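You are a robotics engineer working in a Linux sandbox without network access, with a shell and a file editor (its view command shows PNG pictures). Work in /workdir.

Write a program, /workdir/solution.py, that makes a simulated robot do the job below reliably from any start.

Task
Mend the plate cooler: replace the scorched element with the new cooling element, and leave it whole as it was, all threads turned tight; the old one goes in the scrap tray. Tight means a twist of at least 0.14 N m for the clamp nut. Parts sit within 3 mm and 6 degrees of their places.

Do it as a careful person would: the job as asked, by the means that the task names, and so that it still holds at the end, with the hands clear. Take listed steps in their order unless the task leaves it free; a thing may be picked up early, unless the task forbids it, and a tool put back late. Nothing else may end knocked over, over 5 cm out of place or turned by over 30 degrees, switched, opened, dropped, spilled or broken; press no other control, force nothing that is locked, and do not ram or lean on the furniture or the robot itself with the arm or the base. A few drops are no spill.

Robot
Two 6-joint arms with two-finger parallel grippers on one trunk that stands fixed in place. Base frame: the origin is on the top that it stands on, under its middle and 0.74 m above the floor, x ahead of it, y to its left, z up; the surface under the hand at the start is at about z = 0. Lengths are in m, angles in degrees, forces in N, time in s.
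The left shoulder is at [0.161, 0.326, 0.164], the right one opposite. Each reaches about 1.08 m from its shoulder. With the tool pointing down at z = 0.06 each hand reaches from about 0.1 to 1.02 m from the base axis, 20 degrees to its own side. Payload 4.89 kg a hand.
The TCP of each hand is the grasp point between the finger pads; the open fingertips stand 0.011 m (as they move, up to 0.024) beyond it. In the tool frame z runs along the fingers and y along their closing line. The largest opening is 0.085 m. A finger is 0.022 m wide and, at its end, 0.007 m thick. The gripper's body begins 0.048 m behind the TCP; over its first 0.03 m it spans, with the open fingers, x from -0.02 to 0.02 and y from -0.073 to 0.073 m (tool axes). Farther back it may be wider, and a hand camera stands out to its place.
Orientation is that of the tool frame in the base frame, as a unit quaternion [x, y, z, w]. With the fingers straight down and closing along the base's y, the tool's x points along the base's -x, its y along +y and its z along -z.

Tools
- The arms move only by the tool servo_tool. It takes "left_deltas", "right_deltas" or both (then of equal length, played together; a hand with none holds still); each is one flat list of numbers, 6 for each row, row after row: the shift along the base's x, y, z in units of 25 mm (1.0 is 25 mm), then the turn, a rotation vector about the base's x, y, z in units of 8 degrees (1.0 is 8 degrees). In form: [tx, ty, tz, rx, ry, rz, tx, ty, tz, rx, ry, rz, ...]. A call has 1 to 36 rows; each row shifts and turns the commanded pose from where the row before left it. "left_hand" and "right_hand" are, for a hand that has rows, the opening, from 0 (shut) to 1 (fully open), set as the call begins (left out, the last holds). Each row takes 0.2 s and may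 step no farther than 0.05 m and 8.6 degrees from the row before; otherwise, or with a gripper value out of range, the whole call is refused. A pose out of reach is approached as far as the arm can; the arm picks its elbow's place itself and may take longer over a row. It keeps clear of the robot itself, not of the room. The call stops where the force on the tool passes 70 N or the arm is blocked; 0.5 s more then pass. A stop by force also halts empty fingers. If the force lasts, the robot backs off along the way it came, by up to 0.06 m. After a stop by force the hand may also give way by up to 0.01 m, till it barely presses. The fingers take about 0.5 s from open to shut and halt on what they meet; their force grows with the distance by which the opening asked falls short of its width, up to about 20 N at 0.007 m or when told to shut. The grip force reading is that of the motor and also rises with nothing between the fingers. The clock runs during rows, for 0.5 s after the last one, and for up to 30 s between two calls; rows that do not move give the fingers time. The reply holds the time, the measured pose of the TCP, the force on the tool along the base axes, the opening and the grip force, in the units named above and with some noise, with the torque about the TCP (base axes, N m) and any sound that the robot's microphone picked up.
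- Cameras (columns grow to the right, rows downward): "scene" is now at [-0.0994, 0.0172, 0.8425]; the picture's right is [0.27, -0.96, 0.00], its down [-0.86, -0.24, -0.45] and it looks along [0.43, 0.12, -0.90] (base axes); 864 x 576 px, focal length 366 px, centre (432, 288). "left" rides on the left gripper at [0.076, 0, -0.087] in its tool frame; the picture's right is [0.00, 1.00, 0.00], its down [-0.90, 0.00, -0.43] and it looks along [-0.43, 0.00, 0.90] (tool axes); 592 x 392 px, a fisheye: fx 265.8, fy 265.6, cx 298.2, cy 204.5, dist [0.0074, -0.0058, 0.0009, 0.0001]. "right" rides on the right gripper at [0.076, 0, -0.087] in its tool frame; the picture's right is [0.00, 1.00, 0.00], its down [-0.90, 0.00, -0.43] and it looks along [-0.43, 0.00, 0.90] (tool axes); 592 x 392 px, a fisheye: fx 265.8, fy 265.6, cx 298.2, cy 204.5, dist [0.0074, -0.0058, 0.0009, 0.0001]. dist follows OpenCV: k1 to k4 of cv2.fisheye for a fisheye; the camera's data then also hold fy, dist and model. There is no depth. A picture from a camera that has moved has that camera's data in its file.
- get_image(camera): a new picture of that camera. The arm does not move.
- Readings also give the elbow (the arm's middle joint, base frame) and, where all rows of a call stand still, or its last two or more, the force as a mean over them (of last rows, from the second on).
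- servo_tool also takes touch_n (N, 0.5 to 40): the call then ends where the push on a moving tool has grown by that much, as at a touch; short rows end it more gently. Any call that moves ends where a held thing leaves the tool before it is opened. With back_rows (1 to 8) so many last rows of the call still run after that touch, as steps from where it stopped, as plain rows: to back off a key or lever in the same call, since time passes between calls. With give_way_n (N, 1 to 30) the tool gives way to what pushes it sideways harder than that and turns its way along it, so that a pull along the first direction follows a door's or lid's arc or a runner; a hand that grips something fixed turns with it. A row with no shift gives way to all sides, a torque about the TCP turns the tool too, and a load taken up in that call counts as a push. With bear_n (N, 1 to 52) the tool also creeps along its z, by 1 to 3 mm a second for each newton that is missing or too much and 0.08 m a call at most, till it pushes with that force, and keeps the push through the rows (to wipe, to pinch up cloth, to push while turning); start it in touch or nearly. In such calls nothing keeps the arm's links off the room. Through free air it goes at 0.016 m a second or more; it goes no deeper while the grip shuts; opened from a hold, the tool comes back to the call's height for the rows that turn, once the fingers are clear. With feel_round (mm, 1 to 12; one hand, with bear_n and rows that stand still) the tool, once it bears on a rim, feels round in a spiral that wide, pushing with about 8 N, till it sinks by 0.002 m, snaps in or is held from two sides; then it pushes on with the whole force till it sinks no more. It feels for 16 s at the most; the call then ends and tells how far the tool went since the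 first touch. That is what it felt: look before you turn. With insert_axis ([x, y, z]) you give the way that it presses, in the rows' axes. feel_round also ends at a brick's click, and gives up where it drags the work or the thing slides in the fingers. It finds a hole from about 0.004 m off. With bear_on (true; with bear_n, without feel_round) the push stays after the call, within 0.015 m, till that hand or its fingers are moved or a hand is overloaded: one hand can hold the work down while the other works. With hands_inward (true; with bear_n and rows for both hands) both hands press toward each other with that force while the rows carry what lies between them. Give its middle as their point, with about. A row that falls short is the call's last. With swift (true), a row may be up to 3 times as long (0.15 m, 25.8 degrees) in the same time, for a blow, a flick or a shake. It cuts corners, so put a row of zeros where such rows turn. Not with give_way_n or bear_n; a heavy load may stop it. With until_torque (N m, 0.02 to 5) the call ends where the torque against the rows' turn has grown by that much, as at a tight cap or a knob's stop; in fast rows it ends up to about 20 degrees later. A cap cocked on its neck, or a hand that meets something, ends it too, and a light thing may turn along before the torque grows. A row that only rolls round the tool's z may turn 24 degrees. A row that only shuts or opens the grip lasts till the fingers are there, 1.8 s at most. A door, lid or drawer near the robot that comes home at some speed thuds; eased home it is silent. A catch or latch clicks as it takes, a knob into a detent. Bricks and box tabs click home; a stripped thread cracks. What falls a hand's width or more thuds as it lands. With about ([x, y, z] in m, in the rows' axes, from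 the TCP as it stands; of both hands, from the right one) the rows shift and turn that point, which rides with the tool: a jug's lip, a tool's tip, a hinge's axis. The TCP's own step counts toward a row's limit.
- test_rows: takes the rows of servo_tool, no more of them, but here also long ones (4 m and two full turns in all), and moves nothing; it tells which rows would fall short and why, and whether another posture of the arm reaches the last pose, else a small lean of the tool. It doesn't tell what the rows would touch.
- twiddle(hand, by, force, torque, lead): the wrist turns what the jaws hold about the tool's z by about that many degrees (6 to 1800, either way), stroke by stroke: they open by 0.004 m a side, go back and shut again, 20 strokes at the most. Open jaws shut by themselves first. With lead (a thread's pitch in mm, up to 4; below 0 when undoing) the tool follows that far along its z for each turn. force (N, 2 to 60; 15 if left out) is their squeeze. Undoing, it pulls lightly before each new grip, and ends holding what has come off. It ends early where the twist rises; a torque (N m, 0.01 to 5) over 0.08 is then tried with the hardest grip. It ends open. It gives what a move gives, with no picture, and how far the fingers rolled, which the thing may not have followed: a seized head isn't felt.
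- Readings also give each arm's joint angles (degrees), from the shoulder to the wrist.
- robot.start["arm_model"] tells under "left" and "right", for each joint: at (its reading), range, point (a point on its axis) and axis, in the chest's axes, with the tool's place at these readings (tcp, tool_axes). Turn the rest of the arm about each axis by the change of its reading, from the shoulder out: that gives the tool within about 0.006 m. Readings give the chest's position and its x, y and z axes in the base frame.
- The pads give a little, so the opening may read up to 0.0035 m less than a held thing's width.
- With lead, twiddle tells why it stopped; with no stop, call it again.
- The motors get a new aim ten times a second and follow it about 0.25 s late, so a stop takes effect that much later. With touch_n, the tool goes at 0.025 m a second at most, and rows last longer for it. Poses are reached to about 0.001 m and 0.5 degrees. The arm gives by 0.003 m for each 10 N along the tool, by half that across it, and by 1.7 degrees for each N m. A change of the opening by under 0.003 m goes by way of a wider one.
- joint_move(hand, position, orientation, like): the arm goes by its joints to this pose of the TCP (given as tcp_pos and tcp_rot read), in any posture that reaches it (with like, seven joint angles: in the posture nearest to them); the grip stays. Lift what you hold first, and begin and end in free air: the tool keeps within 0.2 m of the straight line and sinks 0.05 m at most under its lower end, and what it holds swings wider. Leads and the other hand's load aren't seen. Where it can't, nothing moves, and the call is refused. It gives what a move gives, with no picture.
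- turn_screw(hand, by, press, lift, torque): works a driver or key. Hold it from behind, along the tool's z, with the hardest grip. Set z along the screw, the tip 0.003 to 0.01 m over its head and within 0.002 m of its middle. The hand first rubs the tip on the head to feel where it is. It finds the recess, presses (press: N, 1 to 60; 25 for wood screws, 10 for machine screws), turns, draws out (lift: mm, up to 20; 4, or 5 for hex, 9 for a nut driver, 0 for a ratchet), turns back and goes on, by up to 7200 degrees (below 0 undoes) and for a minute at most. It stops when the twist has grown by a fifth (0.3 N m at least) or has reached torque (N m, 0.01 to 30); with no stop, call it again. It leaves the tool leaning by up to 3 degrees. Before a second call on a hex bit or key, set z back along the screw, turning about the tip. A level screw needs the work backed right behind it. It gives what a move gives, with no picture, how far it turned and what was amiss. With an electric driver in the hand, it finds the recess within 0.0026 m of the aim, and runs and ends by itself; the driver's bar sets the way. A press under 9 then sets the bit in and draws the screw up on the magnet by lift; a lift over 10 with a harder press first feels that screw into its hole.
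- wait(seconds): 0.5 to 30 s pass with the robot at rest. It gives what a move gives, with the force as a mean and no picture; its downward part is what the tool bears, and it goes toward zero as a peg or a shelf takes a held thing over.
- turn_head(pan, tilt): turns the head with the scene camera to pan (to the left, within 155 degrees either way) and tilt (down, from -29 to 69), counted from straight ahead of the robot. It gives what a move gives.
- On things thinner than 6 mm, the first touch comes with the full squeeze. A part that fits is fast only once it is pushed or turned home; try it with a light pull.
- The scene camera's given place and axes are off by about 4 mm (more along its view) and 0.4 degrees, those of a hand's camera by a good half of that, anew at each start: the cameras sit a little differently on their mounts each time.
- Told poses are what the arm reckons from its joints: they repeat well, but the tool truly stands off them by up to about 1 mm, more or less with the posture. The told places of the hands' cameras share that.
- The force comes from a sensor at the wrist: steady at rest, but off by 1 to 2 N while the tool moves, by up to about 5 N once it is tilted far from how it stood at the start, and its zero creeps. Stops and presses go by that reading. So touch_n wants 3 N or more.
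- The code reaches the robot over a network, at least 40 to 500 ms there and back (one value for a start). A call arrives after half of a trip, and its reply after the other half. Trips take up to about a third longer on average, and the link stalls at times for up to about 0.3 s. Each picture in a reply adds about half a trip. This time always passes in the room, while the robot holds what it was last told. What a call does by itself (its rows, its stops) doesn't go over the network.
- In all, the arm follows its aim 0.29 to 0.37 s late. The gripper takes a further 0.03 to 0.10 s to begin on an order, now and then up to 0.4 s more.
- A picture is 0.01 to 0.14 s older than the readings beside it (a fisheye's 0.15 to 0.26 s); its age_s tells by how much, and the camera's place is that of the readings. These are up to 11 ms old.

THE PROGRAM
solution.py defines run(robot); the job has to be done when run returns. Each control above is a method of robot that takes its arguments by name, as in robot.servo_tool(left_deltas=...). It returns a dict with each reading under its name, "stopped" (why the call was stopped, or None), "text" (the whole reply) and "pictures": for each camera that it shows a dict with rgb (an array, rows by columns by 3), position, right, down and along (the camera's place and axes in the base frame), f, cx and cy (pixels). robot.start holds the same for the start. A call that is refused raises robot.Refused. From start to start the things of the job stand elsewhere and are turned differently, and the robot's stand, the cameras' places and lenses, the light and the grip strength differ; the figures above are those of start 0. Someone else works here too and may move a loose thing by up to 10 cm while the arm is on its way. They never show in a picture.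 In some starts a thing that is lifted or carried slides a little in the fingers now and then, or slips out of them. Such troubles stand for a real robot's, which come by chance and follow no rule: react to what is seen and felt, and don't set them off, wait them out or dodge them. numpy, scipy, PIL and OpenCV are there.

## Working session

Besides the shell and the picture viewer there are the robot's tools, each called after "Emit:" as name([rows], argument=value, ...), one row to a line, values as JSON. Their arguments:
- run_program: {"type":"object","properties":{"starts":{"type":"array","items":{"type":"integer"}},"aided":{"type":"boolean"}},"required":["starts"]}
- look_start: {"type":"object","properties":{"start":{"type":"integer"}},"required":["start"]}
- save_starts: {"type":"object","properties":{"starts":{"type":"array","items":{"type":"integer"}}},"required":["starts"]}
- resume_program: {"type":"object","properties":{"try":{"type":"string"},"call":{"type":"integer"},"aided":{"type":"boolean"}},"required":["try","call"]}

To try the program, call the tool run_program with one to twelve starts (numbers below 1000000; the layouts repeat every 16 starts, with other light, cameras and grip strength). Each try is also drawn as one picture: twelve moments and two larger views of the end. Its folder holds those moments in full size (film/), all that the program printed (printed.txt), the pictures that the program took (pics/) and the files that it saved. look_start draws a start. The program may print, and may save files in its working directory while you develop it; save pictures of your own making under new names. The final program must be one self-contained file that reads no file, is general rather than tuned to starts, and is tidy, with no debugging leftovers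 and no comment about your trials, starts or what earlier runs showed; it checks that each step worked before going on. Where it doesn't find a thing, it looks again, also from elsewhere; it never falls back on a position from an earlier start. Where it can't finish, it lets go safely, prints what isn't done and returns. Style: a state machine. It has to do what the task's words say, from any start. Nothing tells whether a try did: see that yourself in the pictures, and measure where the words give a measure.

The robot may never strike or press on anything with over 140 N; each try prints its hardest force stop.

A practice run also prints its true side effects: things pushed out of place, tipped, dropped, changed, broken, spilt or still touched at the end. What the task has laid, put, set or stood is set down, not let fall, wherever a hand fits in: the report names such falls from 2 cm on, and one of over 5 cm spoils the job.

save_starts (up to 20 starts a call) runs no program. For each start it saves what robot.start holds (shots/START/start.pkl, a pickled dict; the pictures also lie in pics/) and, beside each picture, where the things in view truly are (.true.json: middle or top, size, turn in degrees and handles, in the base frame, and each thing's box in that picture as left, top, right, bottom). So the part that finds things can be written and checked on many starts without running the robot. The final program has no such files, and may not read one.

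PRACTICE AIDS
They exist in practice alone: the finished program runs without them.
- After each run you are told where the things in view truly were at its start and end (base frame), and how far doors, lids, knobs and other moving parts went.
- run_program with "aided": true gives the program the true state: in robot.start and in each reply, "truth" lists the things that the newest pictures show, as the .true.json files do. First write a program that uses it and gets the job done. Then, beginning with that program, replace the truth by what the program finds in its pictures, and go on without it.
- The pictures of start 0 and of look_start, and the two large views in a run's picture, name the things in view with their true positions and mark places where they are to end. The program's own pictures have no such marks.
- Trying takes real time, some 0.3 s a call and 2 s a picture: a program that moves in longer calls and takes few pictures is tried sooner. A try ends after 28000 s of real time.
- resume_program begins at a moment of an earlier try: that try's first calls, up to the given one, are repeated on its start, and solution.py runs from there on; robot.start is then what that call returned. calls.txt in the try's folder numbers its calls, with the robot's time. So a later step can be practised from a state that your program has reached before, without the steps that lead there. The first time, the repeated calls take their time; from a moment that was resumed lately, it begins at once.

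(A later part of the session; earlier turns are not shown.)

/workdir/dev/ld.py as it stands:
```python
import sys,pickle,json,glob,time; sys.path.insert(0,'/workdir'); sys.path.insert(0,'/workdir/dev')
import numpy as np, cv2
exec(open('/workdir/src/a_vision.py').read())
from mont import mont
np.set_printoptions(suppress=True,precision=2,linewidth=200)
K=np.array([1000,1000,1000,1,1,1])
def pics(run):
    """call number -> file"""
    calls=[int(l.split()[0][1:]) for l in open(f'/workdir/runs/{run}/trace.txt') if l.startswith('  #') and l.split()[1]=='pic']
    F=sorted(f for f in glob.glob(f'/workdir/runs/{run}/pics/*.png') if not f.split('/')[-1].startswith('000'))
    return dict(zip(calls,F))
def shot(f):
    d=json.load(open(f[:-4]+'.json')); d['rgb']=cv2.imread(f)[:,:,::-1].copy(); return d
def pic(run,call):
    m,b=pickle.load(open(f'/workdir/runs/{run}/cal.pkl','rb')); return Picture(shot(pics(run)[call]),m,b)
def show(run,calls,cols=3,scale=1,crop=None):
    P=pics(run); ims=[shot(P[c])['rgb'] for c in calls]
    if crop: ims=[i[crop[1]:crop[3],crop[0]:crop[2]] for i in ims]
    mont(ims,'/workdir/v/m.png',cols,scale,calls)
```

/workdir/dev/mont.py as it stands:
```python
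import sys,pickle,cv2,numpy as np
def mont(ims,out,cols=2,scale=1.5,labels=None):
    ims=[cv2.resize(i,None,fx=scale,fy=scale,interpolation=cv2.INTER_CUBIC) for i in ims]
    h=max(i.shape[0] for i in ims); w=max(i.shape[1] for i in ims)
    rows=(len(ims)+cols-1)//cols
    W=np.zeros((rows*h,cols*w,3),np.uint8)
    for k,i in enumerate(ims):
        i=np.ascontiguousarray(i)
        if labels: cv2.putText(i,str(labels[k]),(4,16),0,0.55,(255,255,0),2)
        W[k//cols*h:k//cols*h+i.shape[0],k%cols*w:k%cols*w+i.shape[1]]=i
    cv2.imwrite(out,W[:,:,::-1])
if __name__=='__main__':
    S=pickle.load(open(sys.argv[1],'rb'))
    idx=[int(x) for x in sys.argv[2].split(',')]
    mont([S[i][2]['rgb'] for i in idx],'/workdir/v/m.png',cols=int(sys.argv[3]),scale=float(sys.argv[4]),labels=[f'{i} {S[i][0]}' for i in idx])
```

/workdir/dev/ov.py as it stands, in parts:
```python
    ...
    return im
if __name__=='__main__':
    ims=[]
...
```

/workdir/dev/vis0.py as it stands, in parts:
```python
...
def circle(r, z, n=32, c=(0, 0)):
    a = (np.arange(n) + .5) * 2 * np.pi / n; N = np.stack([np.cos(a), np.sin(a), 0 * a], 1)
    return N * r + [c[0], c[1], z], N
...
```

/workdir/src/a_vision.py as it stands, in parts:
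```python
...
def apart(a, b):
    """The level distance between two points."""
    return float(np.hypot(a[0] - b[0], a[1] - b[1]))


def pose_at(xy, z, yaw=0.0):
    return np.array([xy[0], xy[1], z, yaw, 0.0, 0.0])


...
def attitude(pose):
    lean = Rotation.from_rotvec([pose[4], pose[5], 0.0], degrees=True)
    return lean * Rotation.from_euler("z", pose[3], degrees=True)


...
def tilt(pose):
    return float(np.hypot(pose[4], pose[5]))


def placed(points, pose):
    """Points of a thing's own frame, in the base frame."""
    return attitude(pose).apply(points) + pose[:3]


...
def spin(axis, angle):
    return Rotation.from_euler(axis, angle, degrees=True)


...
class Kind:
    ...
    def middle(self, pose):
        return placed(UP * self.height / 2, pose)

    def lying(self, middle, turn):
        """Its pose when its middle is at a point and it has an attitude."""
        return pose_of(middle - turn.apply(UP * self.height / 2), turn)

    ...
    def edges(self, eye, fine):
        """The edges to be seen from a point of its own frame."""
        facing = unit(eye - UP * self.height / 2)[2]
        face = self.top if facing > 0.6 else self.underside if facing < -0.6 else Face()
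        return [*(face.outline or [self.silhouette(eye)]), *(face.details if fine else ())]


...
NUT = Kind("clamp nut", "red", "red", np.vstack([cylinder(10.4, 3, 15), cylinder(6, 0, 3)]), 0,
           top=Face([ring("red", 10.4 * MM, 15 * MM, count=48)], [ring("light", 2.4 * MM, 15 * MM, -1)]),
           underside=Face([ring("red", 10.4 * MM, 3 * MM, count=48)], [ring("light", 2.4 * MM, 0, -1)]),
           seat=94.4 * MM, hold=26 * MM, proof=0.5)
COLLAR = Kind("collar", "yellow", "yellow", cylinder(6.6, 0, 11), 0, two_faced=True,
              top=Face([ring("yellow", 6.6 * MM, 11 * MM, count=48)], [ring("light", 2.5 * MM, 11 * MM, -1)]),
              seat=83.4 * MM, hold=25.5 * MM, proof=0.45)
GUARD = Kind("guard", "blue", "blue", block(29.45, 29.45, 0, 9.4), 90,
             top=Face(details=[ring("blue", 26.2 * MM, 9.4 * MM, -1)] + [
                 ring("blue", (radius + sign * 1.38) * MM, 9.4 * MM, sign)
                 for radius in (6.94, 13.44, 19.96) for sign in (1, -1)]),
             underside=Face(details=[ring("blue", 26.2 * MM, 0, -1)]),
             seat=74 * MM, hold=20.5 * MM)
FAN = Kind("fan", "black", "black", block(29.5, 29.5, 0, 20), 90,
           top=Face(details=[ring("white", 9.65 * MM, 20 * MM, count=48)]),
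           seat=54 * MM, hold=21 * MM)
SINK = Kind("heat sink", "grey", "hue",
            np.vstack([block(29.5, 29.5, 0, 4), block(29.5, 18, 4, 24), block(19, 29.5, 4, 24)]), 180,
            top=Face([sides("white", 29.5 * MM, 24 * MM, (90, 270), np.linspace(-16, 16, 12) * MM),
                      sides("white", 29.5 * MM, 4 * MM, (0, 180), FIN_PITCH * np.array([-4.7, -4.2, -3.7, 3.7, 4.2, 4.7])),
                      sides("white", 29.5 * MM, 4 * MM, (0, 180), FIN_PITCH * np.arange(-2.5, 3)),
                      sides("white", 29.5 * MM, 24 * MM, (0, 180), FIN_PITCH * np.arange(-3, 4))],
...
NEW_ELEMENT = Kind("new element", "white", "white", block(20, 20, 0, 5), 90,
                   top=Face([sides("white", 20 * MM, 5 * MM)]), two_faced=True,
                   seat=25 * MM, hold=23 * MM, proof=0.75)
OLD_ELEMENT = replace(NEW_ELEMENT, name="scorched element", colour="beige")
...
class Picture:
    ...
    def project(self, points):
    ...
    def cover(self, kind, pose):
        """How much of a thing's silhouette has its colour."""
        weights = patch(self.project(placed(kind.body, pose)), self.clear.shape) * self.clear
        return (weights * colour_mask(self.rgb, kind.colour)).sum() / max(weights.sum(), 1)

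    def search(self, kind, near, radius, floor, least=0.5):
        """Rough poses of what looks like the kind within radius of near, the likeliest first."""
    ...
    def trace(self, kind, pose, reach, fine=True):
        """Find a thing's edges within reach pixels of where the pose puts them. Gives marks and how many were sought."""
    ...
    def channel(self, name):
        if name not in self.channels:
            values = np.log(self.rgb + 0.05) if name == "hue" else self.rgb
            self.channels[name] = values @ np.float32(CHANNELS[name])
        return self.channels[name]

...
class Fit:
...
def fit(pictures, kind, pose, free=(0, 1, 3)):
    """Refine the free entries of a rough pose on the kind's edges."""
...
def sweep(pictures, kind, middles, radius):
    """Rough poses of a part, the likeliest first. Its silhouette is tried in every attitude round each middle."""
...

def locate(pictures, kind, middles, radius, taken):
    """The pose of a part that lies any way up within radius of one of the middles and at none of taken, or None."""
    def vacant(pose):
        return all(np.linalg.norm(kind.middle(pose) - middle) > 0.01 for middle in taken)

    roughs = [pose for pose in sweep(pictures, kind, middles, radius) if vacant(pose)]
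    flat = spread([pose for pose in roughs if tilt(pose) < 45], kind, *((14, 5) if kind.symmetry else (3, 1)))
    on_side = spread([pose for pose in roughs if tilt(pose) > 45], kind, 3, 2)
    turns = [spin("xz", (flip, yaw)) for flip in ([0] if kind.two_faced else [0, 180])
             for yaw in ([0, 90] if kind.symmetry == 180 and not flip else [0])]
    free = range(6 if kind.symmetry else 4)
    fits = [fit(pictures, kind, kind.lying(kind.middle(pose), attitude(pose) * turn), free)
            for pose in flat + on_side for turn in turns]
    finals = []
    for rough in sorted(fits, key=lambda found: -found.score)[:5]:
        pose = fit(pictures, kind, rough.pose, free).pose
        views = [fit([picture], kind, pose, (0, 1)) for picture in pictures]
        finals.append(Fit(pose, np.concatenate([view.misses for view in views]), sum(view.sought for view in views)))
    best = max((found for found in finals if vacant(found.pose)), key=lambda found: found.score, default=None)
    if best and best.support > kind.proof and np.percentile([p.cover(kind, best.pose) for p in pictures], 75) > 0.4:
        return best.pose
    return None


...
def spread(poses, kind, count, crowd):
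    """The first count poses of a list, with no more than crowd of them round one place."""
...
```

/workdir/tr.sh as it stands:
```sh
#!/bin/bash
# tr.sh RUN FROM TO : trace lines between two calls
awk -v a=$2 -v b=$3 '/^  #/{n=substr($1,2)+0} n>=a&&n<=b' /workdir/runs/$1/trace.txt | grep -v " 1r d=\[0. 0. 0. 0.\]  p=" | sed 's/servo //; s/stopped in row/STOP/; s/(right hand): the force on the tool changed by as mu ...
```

```bash
cd /workdir && ./tr.sh 018_start118 334 346 200; echo ...; ./tr.sh 018_start118 362 372 200; echo ...; ./tr.sh 018_start118 412 427 200; echo ...; ./tr.sh 018_start118 592 606 260; echo; ./tr.sh 018_start112 372 388 260
```

```text
 #334 t=553 4r d=[0.1 0.1 -9.4 -0.1] {'touch_n': 3.0} p=[265.4 359.4 48.2] [0 0 0] F=[0.7, 0.6, 0.8] Tz=0.01 w=0.0 g=18.4 STOP 4 
 probe -0.5
 #335 t=555 8r d=[0. 0. 109.9 -0. ] p=[265.1 359.4 157.6] [0 0 0] F=[0.4, 0.9, -0.7] Tz=0.0 w=0.0 g=22.1 
 #336 t=556 1r d=[0.2 0.2 0.2 0.1] {'h': 0.62} p=[265.2 359.5 157.7] [0 0 0] F=[0.6, 0.8, -0.2] Tz=0.0 w=52.8 g=0.0 
 #338 pic 
 fit new element [265.01, 359.7, 19.6, 0.09, 0.0, 0.0] 0.75
 fit new element [265.01, 359.7, 19.6, 0.09, 0.0, 0.0] 0.75
 cover new element 0.95
 #339 t=559 1r d=[-0.4 0. 0.2 0.1] {'h': 0.62} p=[265.2 359.5 157.8] [0 0 0] F=[0.8, 0.8, 0.2] Tz=0.0 w=52.8 g=0.2 
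 #340 t=561 6r d=[-0.1 0.1 -106.4 -0. ] p=[265.7 359.6 51.6] [0 0 0] F=[0.0, 0.1, 0.0] Tz=-0.01 w=52.5 g=0.0 
 #341 t=562 2r d=[-0.3 0. -9. -0. ] {'touch_n': 6.0} p=[265.5 359.7 42.8] [0 0 0] F=[0.8, 0.7, -0.3] Tz=0.01 w=52.5 g=0.1 
 #342 t=564 1r d=[0. 0. 0. 0.] {'h': 0.0} p=[265.5 359.5 42.9] [0 0 0] F=[0.4, 0.3, 0.7] Tz=0.01 w=39.9 g=27.9 
 #344 pic coolingelement:[265,360,23],-90.0,1
STATE fit_on new element left=8 call=344 real=1220
 #345 t=568 8r d=[-0.2 -0. 115.4 -0. ] p=[265.2 359.7 158.3] [0 0 0] F=[-0.2, 0.6, -0.2] Tz=-0.01 w=39.9 g=28.0 
 #346 t=570 8r d=[96.2 -188.8 -0.1 0.1] p=[360.8 171.2 158. ] [0 0 0] F=[0.4, -0.3, -0.1] Tz=-0.01 w=0.0 g=22.6 STOP 8 (right hand): the held thing left the tool; the commanded pose is now the measure
PRINT Trying again: the new element has slipped out of the fingers.
STATE search new element left=8 call=346 real=1231
...
 #362 pic 
 locate new element line [376.9, 192.6, 14.1]..[360.1, 185.4, 124.1] r=0.022 -> [375.6, 192.2, 19.0, 46.3, 0.0, 14.6] mid [376.2, 192.2, 21.4] tilt 15
STATE pick_up new element left=8 call=362 real=1266
 best_grasp [390.5, 183.2, 38.9, -43.7, 0.0, 14.6] pitch 0->0 snug False cost 11.7
 #363 t=593 8r d=[-78.9 -8.7 -0.4 -43.2] {'h': 0.62} p=[391.9 182.8 182.5] [-44 0 15] F=[0.3, 1.1, 0.0] Tz=0.03 w=52.8 g=0.0 
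 #365 t=602 36r d=[0.4 0.2 -105.8 -0. ] {'touch_n': 5.0} p=[392.8 183. 78.9] [-44 0 15] F=[-0.2, 1.1, -0.5] Tz=0.02 w=52.8 g=0.0 
 #366 t=605 10r d=[0. 0.1 -30.1 -0. ] {'touch_n': 5.0} p=[392.4 183.3 47.9] [-44 0 15] F=[0.6, 0.8, -0.3] Tz=0.01 w=52.8 g=0.1 
 #367 t=606 2r d=[-2.1 -0. -8.8 -0. ] {'touch_n': 6.0} p=[390.3 183.7 40. ] [-44 0 15] F=[-0.1, 0.4, -0.5] Tz=0.0 w=52.8 g=0.0 
 #368 t=608 1r d=[0. 0. 0. 0.] {'h': 0.0} p=[390.4 183.6 40.1] [-44 0 15] F=[0.0, 0.9, -0.2] Tz=0.02 w=39.9 g=27.7 
 #369 t=610 4r d=[0. 0. 7.1 0. ] {'give_way_n': 3.0} p=[390.3 183.3 46.6] [-44 0 0] F=[0.6, 0.5, -0.3] Tz=0.0 w=39.9 g=27.5 
 #370 t=614 28r d=[0. 0. 136.5 0. ] {'touch_n': 3.5} p=[389.8 183.2 120.1] [-44 0 0] F=[0.4, 1.5, 0.4] Tz=0.01 w=0.0 g=22.5 STOP 17 (right hand): the held thing left the tool; the commanded pose is no
PRINT Trying again: the new element has slipped out of the fingers.
STATE search new element left=8 call=370 real=1300
 #371 t=615 5r d=[0. 0. 63. 0.] p=[389.8 183.2 183.3] [-44 0 0] F=[1.1, 0.8, -0.5] Tz=0.0 w=0.0 g=22.3 
 #372 t=618 6r d=[46. 0. 47.9 43.7] {'h': 0.0} p=[436.4 183.2 231.6] [0 0 0] F=[1.0, 0.6, -0.7] Tz=-0.01 w=0.0 g=22.9 
...
 #412 t=691 3r d=[29.8 -70.5 0.2 0.1] {'h': 0.0} p=[481.1 -144.8 183.3] [0 0 0] F=[-0.5, 0.9, 0.2] Tz=0.0 w=0.0 g=22.9 
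 #414 pic 
 locate new element line [385.6, -144.5, 14.1]..[374.2, -143.9, 124.1] r=0.022 -> [385.9, -144.4, 11.5, 0.2, -0.7, -0.8] mid [385.9, -144.3, 14.0] tilt 1
STATE pick_up new element left=8 call=414 real=1435
 best_grasp [385.9, -144.3, 34.1, 0.2, 0.0, 0.0] pitch 0->0 snug True cost 0.0
 #415 t=699 4r d=[-95. 0.2 -0.2 0.4] {'h': 0.62} p=[385.8 -145. 182.8] [0 0 0] F=[0.5, 0.4, 0.4] Tz=0.0 w=52.8 g=0.1 
 #416 t=700 2r d=[0. 0.3 -24.9 -0. ] p=[385.9 -144.8 158.1] [0 0 0] F=[0.7, 0.2, 0.0] Tz=0.01 w=52.8 g=0.0 
 #418 pic 
 fit new element [385.51, -144.28, 11.1, 0.3, 0.0, 0.0] 1.00
 fit new element [385.51, -144.28, 11.1, 0.3, 0.0, 0.0] 1.00
 cover new element 0.96
 #419 t=703 2r d=[0. 0.3 24.9 -0.1] p=[386. -144.6 183.7] [0 0 0] F=[0.0, 0.5, -0.2] Tz=-0.01 w=52.8 g=0.0 
 #420 t=704 1r d=[-0.4 0.2 -0.2 0. ] {'h': 0.62} p=[386. -144.6 183.5] [0 0 0] F=[0.3, 0.4, -0.3] Tz=0.01 w=52.8 g=0.1 
 #421 t=706 8r d=[-0.2 0.1 -140.2 -0. ] p=[385.6 -144.9 43.5] [0 0 0] F=[-0.2, 0.3, -0.6] Tz=0.01 w=52.8 g=0.1 
 #422 t=708 2r d=[-0. 0.2 -9.2 -0. ] {'touch_n': 6.0} p=[385.4 -143.7 33.5] [0 0 0] F=[0.4, 0.3, 0.7] Tz=0.01 w=52.8 g=0.1 
 #423 t=709 1r d=[0. 0. 0. 0.] {'h': 0.0} p=[385.6 -143.8 33.6] [0 0 0] F=[0.6, -0.1, 0.9] Tz=0.0 w=39.9 g=27.6 
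 #425 pic coolingelement:[385,-144,13],180.0,0
STATE fit_on new element left=8 call=425 real=1460
 #426 t=713 10r d=[0. -0.2 149.2 -0. ] p=[385.9 -143.9 141.5] [0 0 0] F=[0.3, 0.1, 0.6] Tz=0.0 w=0.0 g=22.6 STOP 9 (right hand): the held thing left the tool; the commanded pose is now the measured on
PRINT Trying again: the new element has slipped out of the fingers.
STATE search new element left=8 call=426 real=1464
 #427 t=714 3r d=[0. 0. 41.6 0. ] p=[385.8 -143.7 182.9] [0 0 0] F=[0.9, 0.5, -0.3] Tz=-0.01 w=0.0 g=21.9 
...
 #592 t=1006 5r d=[-0. -0.1 -23.9 0.1] {'touch_n': 6.0} p=[424.4 44.6 31.5] [0 0 0] F=[0.6, 0.5, 0.1] Tz=0.03 w=71.7 g=0.0 
 #593 t=1008 1r d=[0. 0. 0. 0.] {'h': 0.0} p=[424.4 44.7 31.9] [0 0 0] F=[0.2, 0.8, 0.2] Tz=0.01 w=59.2 g=27.6 
 #595 pic squarefan:[424,45,21],-90.0,0
STATE fit_on fan left=6 call=595 real=1894
 #596 t=1012 9r d=[-0. -0.2 126.2 0.1] p=[424. 44.5 158.3] [0 0 0] F=[0.1, 0.3, -0.5] Tz=0.0 w=59.2 g=27.7 
 #597 t=1014 6r d=[-123.3 125.5 -0.1 0.3] p=[300.7 169.4 157.8] [0 0 0] F=[0.5, 0.6, -0.8] Tz=0.0 w=59.2 g=27.7 
 #598 t=1014 1r d=[0.1 0.1 -19.1 -0.1] p=[301.1 169.2 139. ] [0 0 0] F=[0.1, 0.1, 0.2] Tz=0.02 w=59.2 g=27.2 
 #600 pic squarefan:[300,170,128],-90.0,0
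 slide fan 0.07
 #601 t=1020 19r d=[-0.2 0.2 -56.1 -0. ] {'touch_n': 4.0} p=[301.1 170.2 94.3] [0 0 0] F=[0.2, 0.2, 1.7] Tz=-0.01 w=58.8 g=27.7 STOP 18 
 #602 t=1026 3r d=[0. 0. 0. 0.] {'bear_n': 6.0, 'feel_round': 3.0} p=[301.8 169. 94.2] [0 0 1] F=[-0.4, 1.9, 0.2] Tz=0.06 w=58.8 g=27.8 STOP 3 (right hand): it sank and bears again, or is held from two sides; the commanded pose is now the measured one ['the ri
 #603 t=1027 4r d=[0. 0. -11.3 0. ] {'touch_n': 4.0} p=[301.7 169.3 94.2] [0 0 1] F=[0.2, 0.1, 0.8] Tz=0.01 w=58.8 g=27.7 STOP 3 
 #604 t=1031 13r d=[0. 0. 63.9 0. ] {'touch_n': 3.5} p=[301.1 169.3 157.6] [0 0 0] F=[0.8, 0.4, -1.1] Tz=0.0 w=58.8 g=27.8 
PRINT Trying again: the fan does not go home.
STATE lay_aside fan left=6 call=604 real=1927
 best_grasp [393.7, -37.0, 32.1, 0.2, 0.0, 0.0] pitch 0->0 snug True cost 0.0
 best_grasp [393.7, -37.0, 32.1, 0.2, 0.0, 0.0] pitch 0->0 snug True cost 0.0
 best_grasp [393.7, -37.0, 32.1, 0.2, 0.0, -0.0] pitch 0->0 snug True cost 0.0
 best_grasp [393.7, -37.0, 32.1, 0.2, 0.0, -0.0] pitch 0->0 snug True cost 0.0
 #605 t=1033 8r d=[92.2 -206.1 0.2 0.6] p=[393.6 -38.1 157.6] [0 0 0] F=[0.1, 0.1, -0.6] Tz=0.0 w=58.8 g=27.8 
 #606 t=1035 5r d=[0.1 0.4 -96. 0. ] p=[393.6 -36.7 61.8] [0 0 0] F=[0.6, 0.5, 0.5] Tz=0.01 w=58.8 g=27.6 

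 #372 t=631 1r d=[0.1 -0. 0.4 -0.1] {'h': 0.84} p=[391.1 -54.5 158.4] [0 0 0] F=[-1.4, -0.2, -0.4] Tz=0.0 w=71.6 g=0.1 
 #373 t=633 5r d=[-0.1 -0.1 -98.8 0.1] p=[391.1 -54.3 59. ] [0 0 0] F=[-0.6, -0.3, 0.4] Tz=0.0 w=71.6 g=0.1 
 #374 t=635 6r d=[-0.1 -0.2 -27.9 0.1] {'touch_n': 6.0} p=[391.3 -54.3 30.7] [0 0 0] F=[-1.2, -0.5, 0.1] Tz=0.0 w=71.6 g=0.2 
 #375 t=637 1r d=[0. 0. 0. 0.] {'h': 0.0} p=[391.2 -54.4 30.9] [0 0 0] F=[-1.3, -0.6, 0.6] Tz=-0.01 w=58.8 g=41.7 
 #377 pic 
STATE fit_on heat sink left=7 call=377 real=1370
 #378 t=641 9r d=[-0.1 -0.2 126.7 -0.1] p=[391. -54.9 157.5] [0 0 0] F=[-1.1, -0.3, -1.2] Tz=-0.02 w=58.8 g=40.8 
 #379 t=644 9r d=[-91.7 223.9 0.1 0.1] p=[299. 169.2 157.6] [0 0 0] F=[-1.1, -0.3, -1.2] Tz=0.0 w=58.8 g=41.0 
 #380 t=644 1r d=[0.1 -0. -19.8 -0. ] p=[299.2 170.2 137.7] [0 0 0] F=[-1.2, 0.0, -1.0] Tz=-0.01 w=58.8 g=41.3 
 #382 pic heatsink:[299,170,130],-90.0,0
 slide heat sink 0.04
 #383 t=652 27r d=[0.1 -0.6 -80. -0. ] {'touch_n': 4.0} p=[299.1 170. 64.5] [0 0 0] F=[-1.3, -0.2, 0.5] Tz=0.01 w=58.8 g=40.6 STOP 27 
 #384 t=658 3r d=[0. 0. 0. 0.] {'bear_n': 6.0, 'feel_round': 3.0} p=[301.2 169.3 64.5] [0 0 0] F=[-2.1, -0.1, 0.5] Tz=-0.02 w=58.8 g=40.3 STOP 3 (right hand): it sank and bears again, or is held from two sides; the commanded pose is now the measured one ['the 
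 #385 t=659 3r d=[0. 0. -6.6 0. ] {'touch_n': 4.0} p=[301.2 169.4 64.5] [0 0 0] F=[-1.8, -0.3, 0.7] Tz=-0.01 w=58.8 g=40.0 STOP 3 
 #386 t=664 19r d=[0. 0. 93.2 0. ] {'touch_n': 3.5} p=[300.9 169. 157.2] [0 0 0] F=[-1.4, -0.3, -1.9] Tz=-0.02 w=58.8 g=40.9 
PRINT Trying again: the heat sink does not go home.
STATE lay_aside heat sink left=7 call=386 real=1418
 best_grasp [389.4, -55.5, 31.2, 0.1, 0.0, 0.0] pitch 0->0 snug True cost 0.0
 best_grasp [389.4, -55.5, 31.2, 90.1, 0.0, 0.0] pitch 0->0 snug True cost 0.5
 best_grasp [389.4, -55.5, 31.2, 0.1, 0.0, -0.0] pitch 0->0 snug True cost 0.0
 best_grasp [389.4, -55.5, 31.2, -89.9, 0.0, -0.0] pitch 0->0 snug True cost 0.5
 #387 t=666 9r d=[88.6 -224.7 0.2 0. ] p=[389.3 -56.5 157.5] [0 0 0] F=[-1.4, 0.0, -1.1] Tz=-0.01 w=58.8 g=41.1 
 #388 t=668 5r d=[0.1 0.4 -96.7 -0. ] p=[389.1 -55.9 60.9] [0 0 0] F=[-0.6, -0.3, -1.5] Tz=0.0 w=58.8 g=40.6 
```

```bash
cd /workdir && ./tr.sh 018_start113 353 420 200 | grep -v "r d=" | cut -c1-220; ./tr.sh 018_start114 242 290 220 | grep -v "pic $" | tail -32; grep -h -A1 "fit new element" runs/01[678]*/trace.txt | grep "fit new" | awk '{print $NF}' | sort | uniq -c; cd dev; python -c "
from ld import *
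show('018_start113',[357,360,363,366,369,374],3,1) if 0 else None
P=pics('018_start113'); c=[k for k in P if k>353][:12]; print(c); show('018_start113',c[:9],3,0.75)"
```

```text
PRINT Trying again: the heat sink has slipped out of the fingers.
STATE search heat sink left=7 call=353 real=1225
 #357 pic heatsink:[300,69,41],-82.0,90
 #360 pic 
 #363 pic 
 #366 pic 
 locate heat sink line [298.8, 169.9, 35.0]..[298.8, 169.9, 125.0] r=0.022 -> None
 probe None
 #373 pic 
 sightings heat sink [[305.0, 163.5, 24.0], [279.2, 189.3, 24.0]]
 #376 pic 
 #379 pic 
 #382 pic 
 #385 pic 
 locate heat sink line [306.0, 163.3, 15.0]..[293.5, 165.9, 125.0] r=0.022 -> None
 #388 pic 
 #391 pic 
 #394 pic 
 #397 pic 
 locate heat sink line [279.4, 189.9, 15.0]..[276.6, 182.8, 125.0] r=0.022 -> None
 #400 pic 
 #403 pic 
 #406 pic 
 #409 pic 
 locate heat sink line [298.4, 170.1, 15.0]..[298.4, 170.1, 125.0] r=0.05 -> None
 #412 pic 
 sightings heat sink [[301.3, 55.4, 24.0], [319.4, 202.2, 24.0], [292.2, 176.5, 24.0], [318.0, 150.7, 24.0]]
 #415 pic 
 #418 pic 
 #242 t=389 3r d=[0. 0. 0. 0.] {'h': 0.0} p=[424.4 294.7 158.5] [0 0 0] F=[-0.4, -0.3, -0.8] Tz=0.01 w=0.0 g=31.2 
PRINT Trying again: the fan has slipped out of the fingers.
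STATE search fan left=11 call=242 real=1072
 #243 t=390 2r d=[-0. 0.2 24.7 0.1] p=[424.9 295.1 183.1] [0 0 0] F=[-0.5, 0.1, -1.2] Tz=0.01 w=0.0 g=31.2 
 #244 t=391 3r d=[45.8 -0.4 48.1 0.3] {'h': 0.0} p=[470.6 294.8 231.5] [0 0 0] F=[-0.3, -0.1, -0.7] Tz=-0.01 w=0.0 g=31.0 
 #246 pic heatsink:[301,170,54],-90.0,0 squarefan:[272,284,50],61.0,90
 sightings fan []
 #247 t=395 3r d=[19.9 -70.1 -48. -0.1] {'h': 0.0} p=[490. 224.7 183.3] [0 0 0] F=[0.1, 0.2, -0.8] Tz=0.03 w=0.0 g=31.0 
 #250 t=398 4r d=[-64.7 70. -0.1 -0.1] {'h': 0.0} p=[425.3 294.3 183. ] [0 0 0] F=[-0.5, 0.0, -1.1] Tz=0.02 w=0.0 g=31.3 
 #253 t=400 2r d=[38.7 22.2 0.2 0.2] {'h': 0.0} p=[463.6 316.7 183.6] [0 0 0] F=[-0.4, -0.9, -0.2] Tz=0.02 w=0.0 g=31.1 
 #256 t=402 2r d=[51.3 -30.3 -0.2 -0.1] {'h': 0.0} p=[515.9 286.2 183.7] [0 0 0] F=[0.2, -0.5, -1.2] Tz=0.01 w=0.0 g=30.7 
 locate fan line [424.4, 294.7, 14.3]..[424.4, 294.7, 124.3] r=0.05 -> None
 #259 t=412 9r d=[-148. -187.5 47.9 -0.1] {'h': 0.0} p=[368.5 99.5 230.5] [0 0 0] F=[-0.3, -0.7, -0.5] Tz=0.02 w=0.0 g=30.7 
 #262 t=414 4r d=[-65.2 69.7 0.4 0.1] {'h': 0.0} p=[302.4 168.7 231.1] [0 0 0] F=[0.1, 0.0, -0.2] Tz=0.02 w=0.0 g=31.0 
 #265 t=417 4r d=[64.9 70.2 0. 0.1] {'h': 0.0} p=[367.6 239.3 230.9] [0 0 0] F=[-0.9, 0.0, -0.3] Tz=0.03 w=0.0 g=30.8 
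 #268 t=420 3r d=[29.9 -70.2 0.2 -0.1] {'h': 0.0} p=[397.3 168.5 231.4] [0 0 0] F=[0.1, -0.5, -0.1] Tz=0.03 w=0.0 g=31.3 
 locate fan line [301.4, 168.9, 34.3]..[301.4, 168.9, 124.3] r=0.022 -> None
 #271 t=429 3r d=[-59.9 0.2 50. 0. ] p=[337.2 169.2 281.3] [0 0 0] F=[0.2, 0.5, -0.6] Tz=0.02 w=0.0 g=31.0 
 sightings fan [[420.5, 45.6, 21.3]]
 #274 t=434 9r d=[147.8 -192.3 -98.1 0.1] {'h': 0.0} p=[485.4 -24. 183.9] [0 0 0] F=[0.4, -0.7, -0.7] Tz=0.02 w=0.0 g=31.2 
 #277 t=437 4r d=[-65.1 70.2 -0.4 -0.2] {'h': 0.0} p=[419.4 46.8 183.2] [0 0 0] F=[-0.3, -0.3, -0.1] Tz=0.02 w=0.0 g=31.6 
 #280 t=440 4r d=[65.3 69.9 0. 0.1] {'h': 0.0} p=[485.3 117.1 183.4] [0 0 0] F=[0.2, -0.8, -0.6] Tz=0.0 w=0.0 g=31.1 
 #283 t=442 3r d=[30. -70.2 -0.1 0.1] {'h': 0.0} p=[515.5 46.3 182.9] [0 0 0] F=[0.0, -0.6, -0.9] Tz=0.03 w=0.0 g=31.2 
 locate fan line [423.7, 43.1, 14.3]..[373.4, 81.5, 124.3] r=0.022 -> None
 #286 t=456 13r d=[-182.7 328.2 98.3 0.1] p=[331.7 374.3 281.7] [0 0 0] F=[0.3, -0.8, -0.3] Tz=0.03 w=0.0 g=31.0 
 sightings fan [[149.7, 564.7, 21.3]]
 #289 t=460 6r d=[-130. 33.7 -98.4 -0.2] {'h': 0.0} p=[258.2 392.8 226.4] [0 0 0] F=[-0.1, -0.3, -0.5] Tz=0.01 w=0.0 g=30.6 
PRINT Trying again: the hand does not reach the place.
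STATE search fan left=11 call=289 real=1176
 #290 t=462 8r d=[212.2 -98.1 4.9 -0.3] {'h': 0.0} p=[470.2 294.7 231.9] [0 0 0] F=[-0.6, -0.1, -0.5] Tz=0.03 w=0.0 g=30.8 
     10 0.75
      2 0.78
      2 0.81
      4 0.98
     36 1.00
[357, 360, 363, 366, 373, 376, 379, 382, 385, 388, 391, 394]
```

View /workdir/v/m.png

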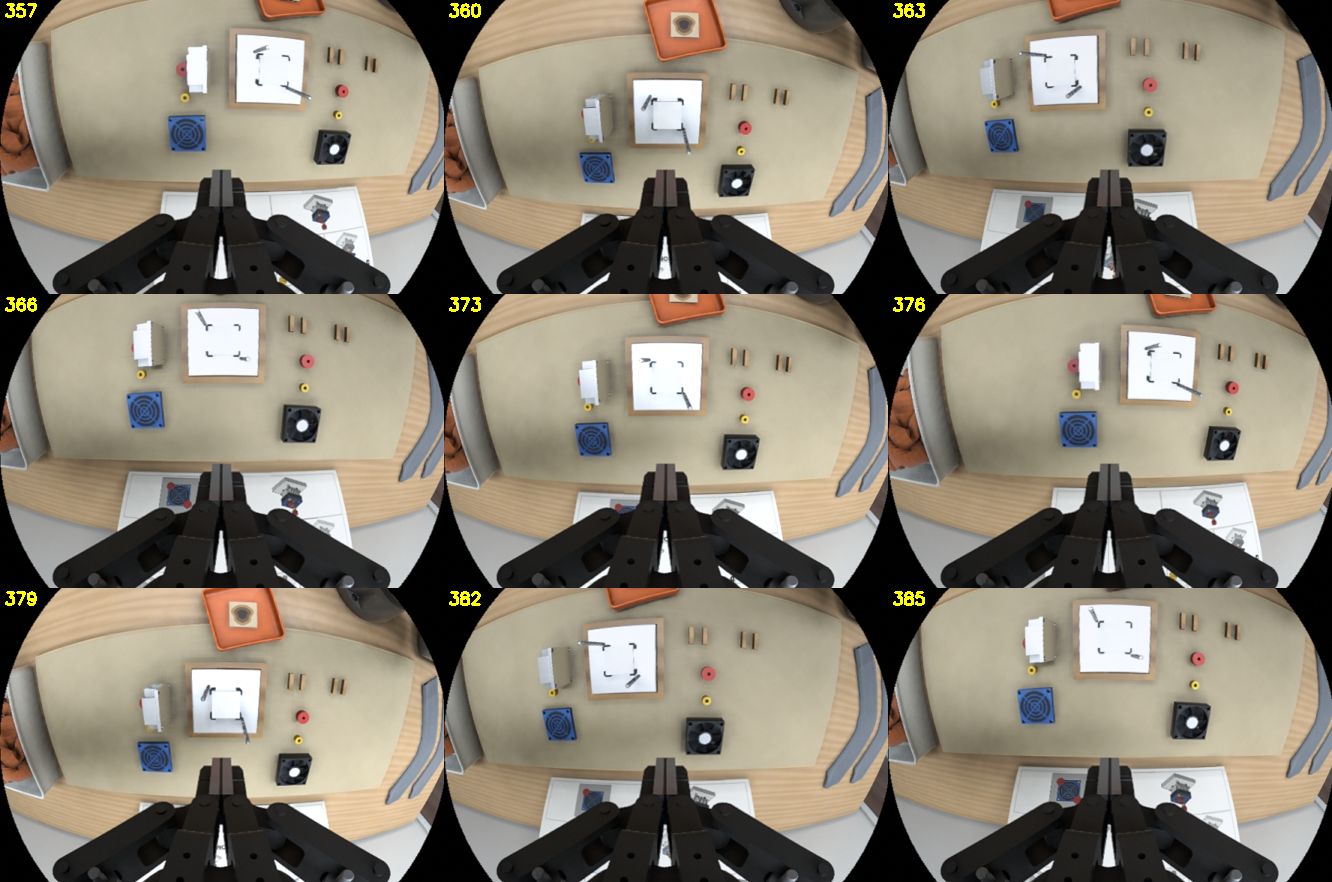

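```bash
cd /workdir/dev && cat ov.py | head -40; cat > t5.py <<'P'
from ld import *
def inner(pictures, kind, middles, radius):
    roughs = sweep(pictures, kind, middles, radius)
    flat = spread([pose for pose in roughs if tilt(pose) < 45], kind, *((14, 5) if kind.symmetry else (3, 1)))
    on_side = spread([pose for pose in roughs if tilt(pose) > 45], kind, 3, 2)
    for p in on_side: print('rough',kind.middle(p)*1000,p[3:])
    turns = [spin("xz", (flip, yaw)) for flip in ([0] if kind.two_faced else [0, 180]) for yaw in ([0, 90] if kind.symmetry == 180 and not flip else [0])]
    free = range(6 if kind.symmetry else 4)
    fits = [fit(pictures, kind, kind.lying(kind.middle(pose), attitude(pose) * turn), free) for pose in flat + on_side for turn in turns]
    out=[]
    for rough in sorted(fits, key=lambda found: -found.score)[:5]:
        pose = fit(pictures, kind, rough.pose, free).pose
        views = [fit([picture], kind, pose, (0, 1)) for picture in pictures]
        f=Fit(pose, np.concatenate([view.misses for view in views]), sum(view.sought for view in views)); out.append(f)
        print(kind.middle(pose)*1000,pose[3:],round(tilt(pose)),'sup',round(f.support,2),'score',round(f.score),'cover',np.array([p.cover(kind,pose) for p in pictures]))
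    return out
def draw(P,kind,pose,name):
    ims=[]
    for p in P:
        u=p.project(kind.middle(pose)); r=60; z=3
        for src in (np.clip(p.rgb*130,0,255), np.repeat(np.clip(p.channel(kind.channel)*400+100,0,255)[...,None],3,2)):
            im=cv2.resize(cv2.getRectSubPix(np.uint8(src),(2*r,2*r),(float(u[0]),float(u[1]))),None,fx=z,fy=z,interpolation=cv2.INTER_CUBIC)
            for e in kind.edges(attitude(pose).inv().apply(p.position-pose[:3]),True):
                for q in p.project(placed(e.points,pose)): cv2.circle(im,tuple(np.int32((q-u+r)*z)),1,(255,0,255),-1)
            ims.append(im)
    mont(ims[::2]+ims[1::2],'/workdir/v/m.png',len(P),1,list(range(2*len(P))))
if __name__=='__main__':
    r='018_start113'; P=[pic(r,c) for c in (415,418,421,424)]
    out=inner(P,SINK,[np.array([.3,.065,z]) for z in np.arange(.015,.125,.01)],.022)
    draw(P,SINK,max(out,key=lambda f:f.score).pose,'a')
P
python t5.py
```

```text
from loc2 import *
def overlay(d,v,pose,size=240,k=None):
    k=k or d['K']; p=d['P'][v]; u=p.project(d['c']); r=int(np.linalg.norm(p.project(d['c']+[0,k.half*1.4+.004,0])-u))
    im=cv2.resize(cv2.getRectSubPix(d['shots'][v][0]['rgb'],(2*r,2*r),(float(u[0]),float(u[1]))),(size,size),interpolation=cv2.INTER_CUBIC)
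    for e in k.edges(attitude(pose).inv().apply(p.position-pose[:3]),True):
        for q in p.project(placed(e.points,pose)):
            cv2.circle(im,tuple(np.int32(((q-u)*size/(2*r)+size/2-0.5)*16)),16,(0,255,0),-1,cv2.LINE_AA,4)
    return im
if __name__=='__main__':
    ims=[]
    for i in map(int,sys.argv[1:]):
        d=D[i]; k=d['K']
        best=locate(d['P'][1:],k,[d['c']],0.01,[])
        print(i,tilt(best.pose),d['truth']['tilt'],best.support,best.score)
        ims+=[overlay(d,v,best.pose) for v in (1,2,3,4)]
    mont(ims,'/workdir/v/m.png',4 if len(ims)<17 else 8,1 if len(ims)<17 else .7,None)
rough [300.    70.53  35.  ] [ 0. 90.  0.]
rough [300.    68.69  45.  ] [ 0. 90.  0.]
rough [298.16  66.84  55.  ] [ 0. 90.  0.]
[299.45  68.91  43.89] [-0.77 88.54 -0.8 ] 89 sup 0.56 score 23 cover [0.91 0.89 0.68 0.97]
[299.45  68.91  43.89] [-0.77 88.54 -0.8 ] 89 sup 0.56 score 23 cover [0.91 0.89 0.68 0.97]
[299.45  68.91  43.89] [-0.77 88.54 -0.8 ] 89 sup 0.56 score 23 cover [0.91 0.89 0.68 0.97]
[299.5   68.9   43.93] [89.32 88.54 -0.86] 89 sup 0.55 score 21 cover [0.91 0.89 0.68 0.96]
[299.5   68.9   43.93] [89.32 88.54 -0.86] 89 sup 0.55 score 21 cover [0.91 0.89 0.68 0.96]
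```

View /workdir/v/m.png

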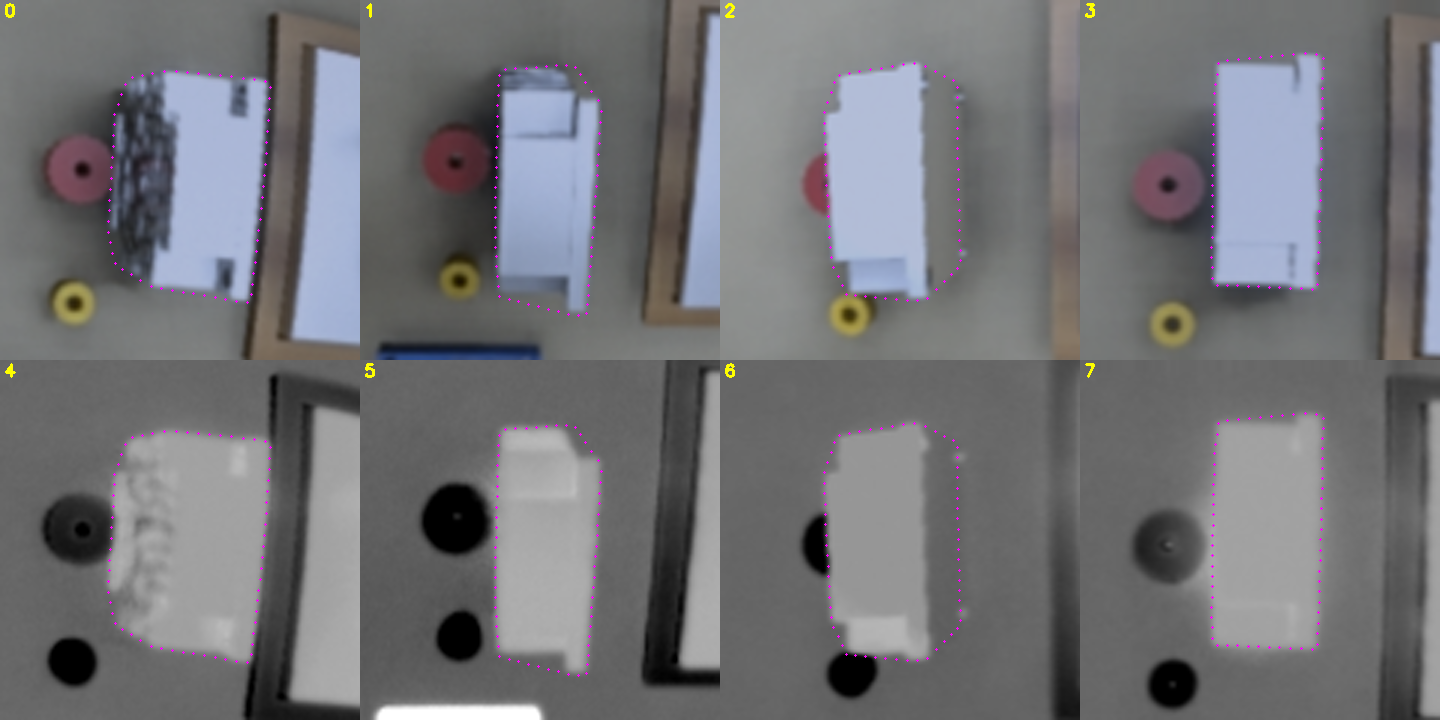

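```bash
cd /workdir && python - <<'P'
import glob,collections,numpy as np
S=collections.defaultdict(list); C=collections.defaultdict(list)
for f in glob.glob('runs/01[678]*/trace.txt'):
    L=open(f).read().split('\n'); st=''
    for i,l in enumerate(L):
        if l.startswith('STATE'): st=l.split()[1]
        if l.startswith('    fit '):
            k=l[8:l.index('[')].strip()
            if st=='pick_up' and L[i-1].startswith('    fit') or k in('plate','scrap tray'): S[k].append(float(l.split()[-1]))
        if l.startswith('    cover '): C[st+' '+l[10:].rsplit(' ',1)[0]].append(float(l.split()[-1]))
        if l.startswith('    share '): C[st+' '+l[10:].rsplit(' ',1)[0]].append(float(l.split()[-1]))
for k,v in S.items(): print('sup',k,len(v),np.sort(v)[:8],np.median(v))
for k,v in C.items(): print('cov',k,len(v),np.sort(v)[:6],np.sort(v)[-3:])
P
cd dev && cat > ex.py <<'P'
# every examine of the runs: pictures, line, radius, taken, truth
from ld import *
import re,ast,os
KINDS={k.name:k for k in (NUT,COLLAR,GUARD,FAN,SINK,NEW_ELEMENT,OLD_ELEMENT)}
TN={'clamp nut':'clampnut','collar':'studcollar','guard':'filterguard','fan':'squarefan','heat sink':'heatsink','new element':'coolingelement','scorched element':'scorchedelement'}
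ORDER=[NUT,NUT,COLLAR,COLLAR,GUARD,FAN,SINK,OLD_ELEMENT,NEW_ELEMENT]
def examines(run):
    st=pickle.load(open(f'/workdir/runs/{run}/states.pkl','rb')); P=[]; T={}; call=0
    for l in open(f'/workdir/runs/{run}/trace.txt'):
        if l.startswith('STATE'): call=int(re.search(r'call=(\d+)',l)[1]); name=l.split()[1]
        if l.startswith('  #') and l.split()[1]=='pic':
            P.append(int(l.split()[0][1:])); new={}
            for t in l.split()[2:]:
                n,v=t.split(':'); v=ast.literal_eval(v); new.setdefault(n,[]).append((np.array(v[0])/1000,v[2]))
            for n in new: T[n]=(new[n]+T.get(n,[]))[:3 if n in('clampnut','studcollar') else 1]
        m=re.match(r'    locate (.*) line (\[.*?\])\.\.(\[.*?\]) r=([\d.]+) -> (.*)',l)
        if m:
            k=KINDS[m[1]]; a,b=(np.array(ast.literal_eval(m[i]))/1000 for i in (2,3)); d=st[call]; c=d['cooler']; me=d['plan'][0][0] if name!='survey' else 8
            taken=[]
            for i,(p,kk) in enumerate(zip(d['P'],ORDER)):
                if i==me or p['place']=='astray': continue
                taken.append(kk.middle(pose_at(c[:2]+p['stud']*0.025,c[2]+kk.seat) if p['place'] in('fitted','started') else p['pose']))
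            yield dict(run=run,calls=P[-4:],kind=k,line=np.linspace(a,b,int(round((b[2]-a[2])/.01))+1),radius=float(m[4]),taken=taken,truth=list(T.get(TN[k.name],[])),old=not m[5].startswith('None'),state=name,cooler=c)
E=[e for r in sorted(os.listdir('/workdir/runs')) if r[:3] in('016','017','018','019','020') for e in examines(r)]
P
cat > ex2.py <<'P'
from ex import *
cv2.setNumThreads(1)
src=open('/workdir/src/a_vision.py').read(); i=src.index('def locate'); j=src.index('    if best and best.support',i); exec(src[i:j]+'    return best\n')
par=int(sys.argv[1])
for i,e in enumerate(E):
    if i%2!=par or (e['state']=='survey' and i%3): continue
    P=[pic(e['run'],c) for c in e['calls']]; k=e['kind']; f=locate(P,k,e['line'],e['radius'],e['taken'])
    if f is None: print(i,k.name,'none'); continue
    d,tt=min([(np.linalg.norm(k.middle(f.pose)-t[0])*1000,t[1]) for t in e['truth']] or [(999,0)])
    print(i,e['run'][-3:],e['calls'][-1],k.name.replace(' ','_'),'TRUE' if d<6 else 'near' if d<30 else 'false',f"d={d:.0f} tilt={tilt(f.pose):.0f}/{tt} sup={f.support:.2f} loose={(abs(f.misses)<1.5).sum()/f.sought:.2f} cov={np.percentile([p.cover(k,f.pose) for p in P],75):.2f} z={k.middle(f.pose)[2]*1000:.0f} dc={apart(f.pose,e['cooler'])*1000:.0f}",flush=True)
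P
python -c "
from ex import *
print(len(E))"; export OMP_NUM_THREADS=1 OPENBLAS_NUM_THREADS=1; (timeout 560 python ex2.py 0 > ex0.txt &  timeout 560 python ex2.py 1 > ex1.txt; wait); wc -l ex0.txt ex1.txt
```

```text
sup plate 414 [0.8 0.8 0.8 0.8 0.8 0.8 0.8 0.8] 0.98
sup scrap tray 145 [0.73 0.75 0.77 0.78 0.88 0.88 0.88 0.88] 0.88
sup new element 27 [0.75 0.75 0.75 0.75 0.75 0.78 0.81 0.98] 1.0
sup heat sink 37 [0.61 0.63 0.65 0.71 0.72 0.73 0.75 0.77] 0.96
sup fan 32 [0.79 0.81 0.84 0.85 0.85 0.89 0.9  0.9 ] 0.95
sup guard 32 [0.82 0.88 0.89 0.89 0.9  0.9  0.92 0.92] 0.93
sup collar 53 [1. 1. 1. 1. 1. 1. 1. 1.] 1.0
sup clamp nut 55 [0.91 0.93 0.93 0.95 0.95 0.96 0.96 0.97] 1.0
sup scorched element 2 [1. 1.] 1.0
cov find_cooler red 26 [0.06 0.06 0.06 0.06 0.06 0.06] [0.06 0.07 0.07]
cov lay_aside board 164 [1. 1. 1. 1. 1. 1.] [1. 1. 1.]
cov scrap orange 24 [0.48 0.71 0.72 0.72 0.72 0.72] [0.73 0.73 0.73]
cov pick_up new element 27 [0.93 0.93 0.93 0.94 0.94 0.94] [0.96 0.97 0.98]
cov pick_up heat sink 37 [0.89 0.89 0.89 0.89 0.89 0.89] [0.92 0.92 0.92]
cov pick_up fan 32 [0.64 0.64 0.65 0.65 0.66 0.67] [0.78 0.79 0.82]
cov pick_up guard 32 [0.93 0.94 0.94 0.94 0.94 0.94] [0.96 0.96 0.96]
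cov pick_up collar 53 [0.65 0.66 0.67 0.69 0.7  0.7 ] [0.83 0.84 0.87]
cov fit_on collar 46 [0.53 0.55 0.55 0.55 0.56 0.57] [0.66 0.66 0.67]
cov pick_up clamp nut 55 [0.71 0.72 0.73 0.73 0.73 0.73] [0.78 0.79 0.8 ]
cov inspect orange 23 [0.63 0.71 0.72 0.72 0.72 0.72] [0.73 0.73 0.73]
cov pick_up scorched element 2 [0.89 0.96] [0.89 0.96]
216
   88 ex0.txt
   84 ex1.txt
  172 total
```

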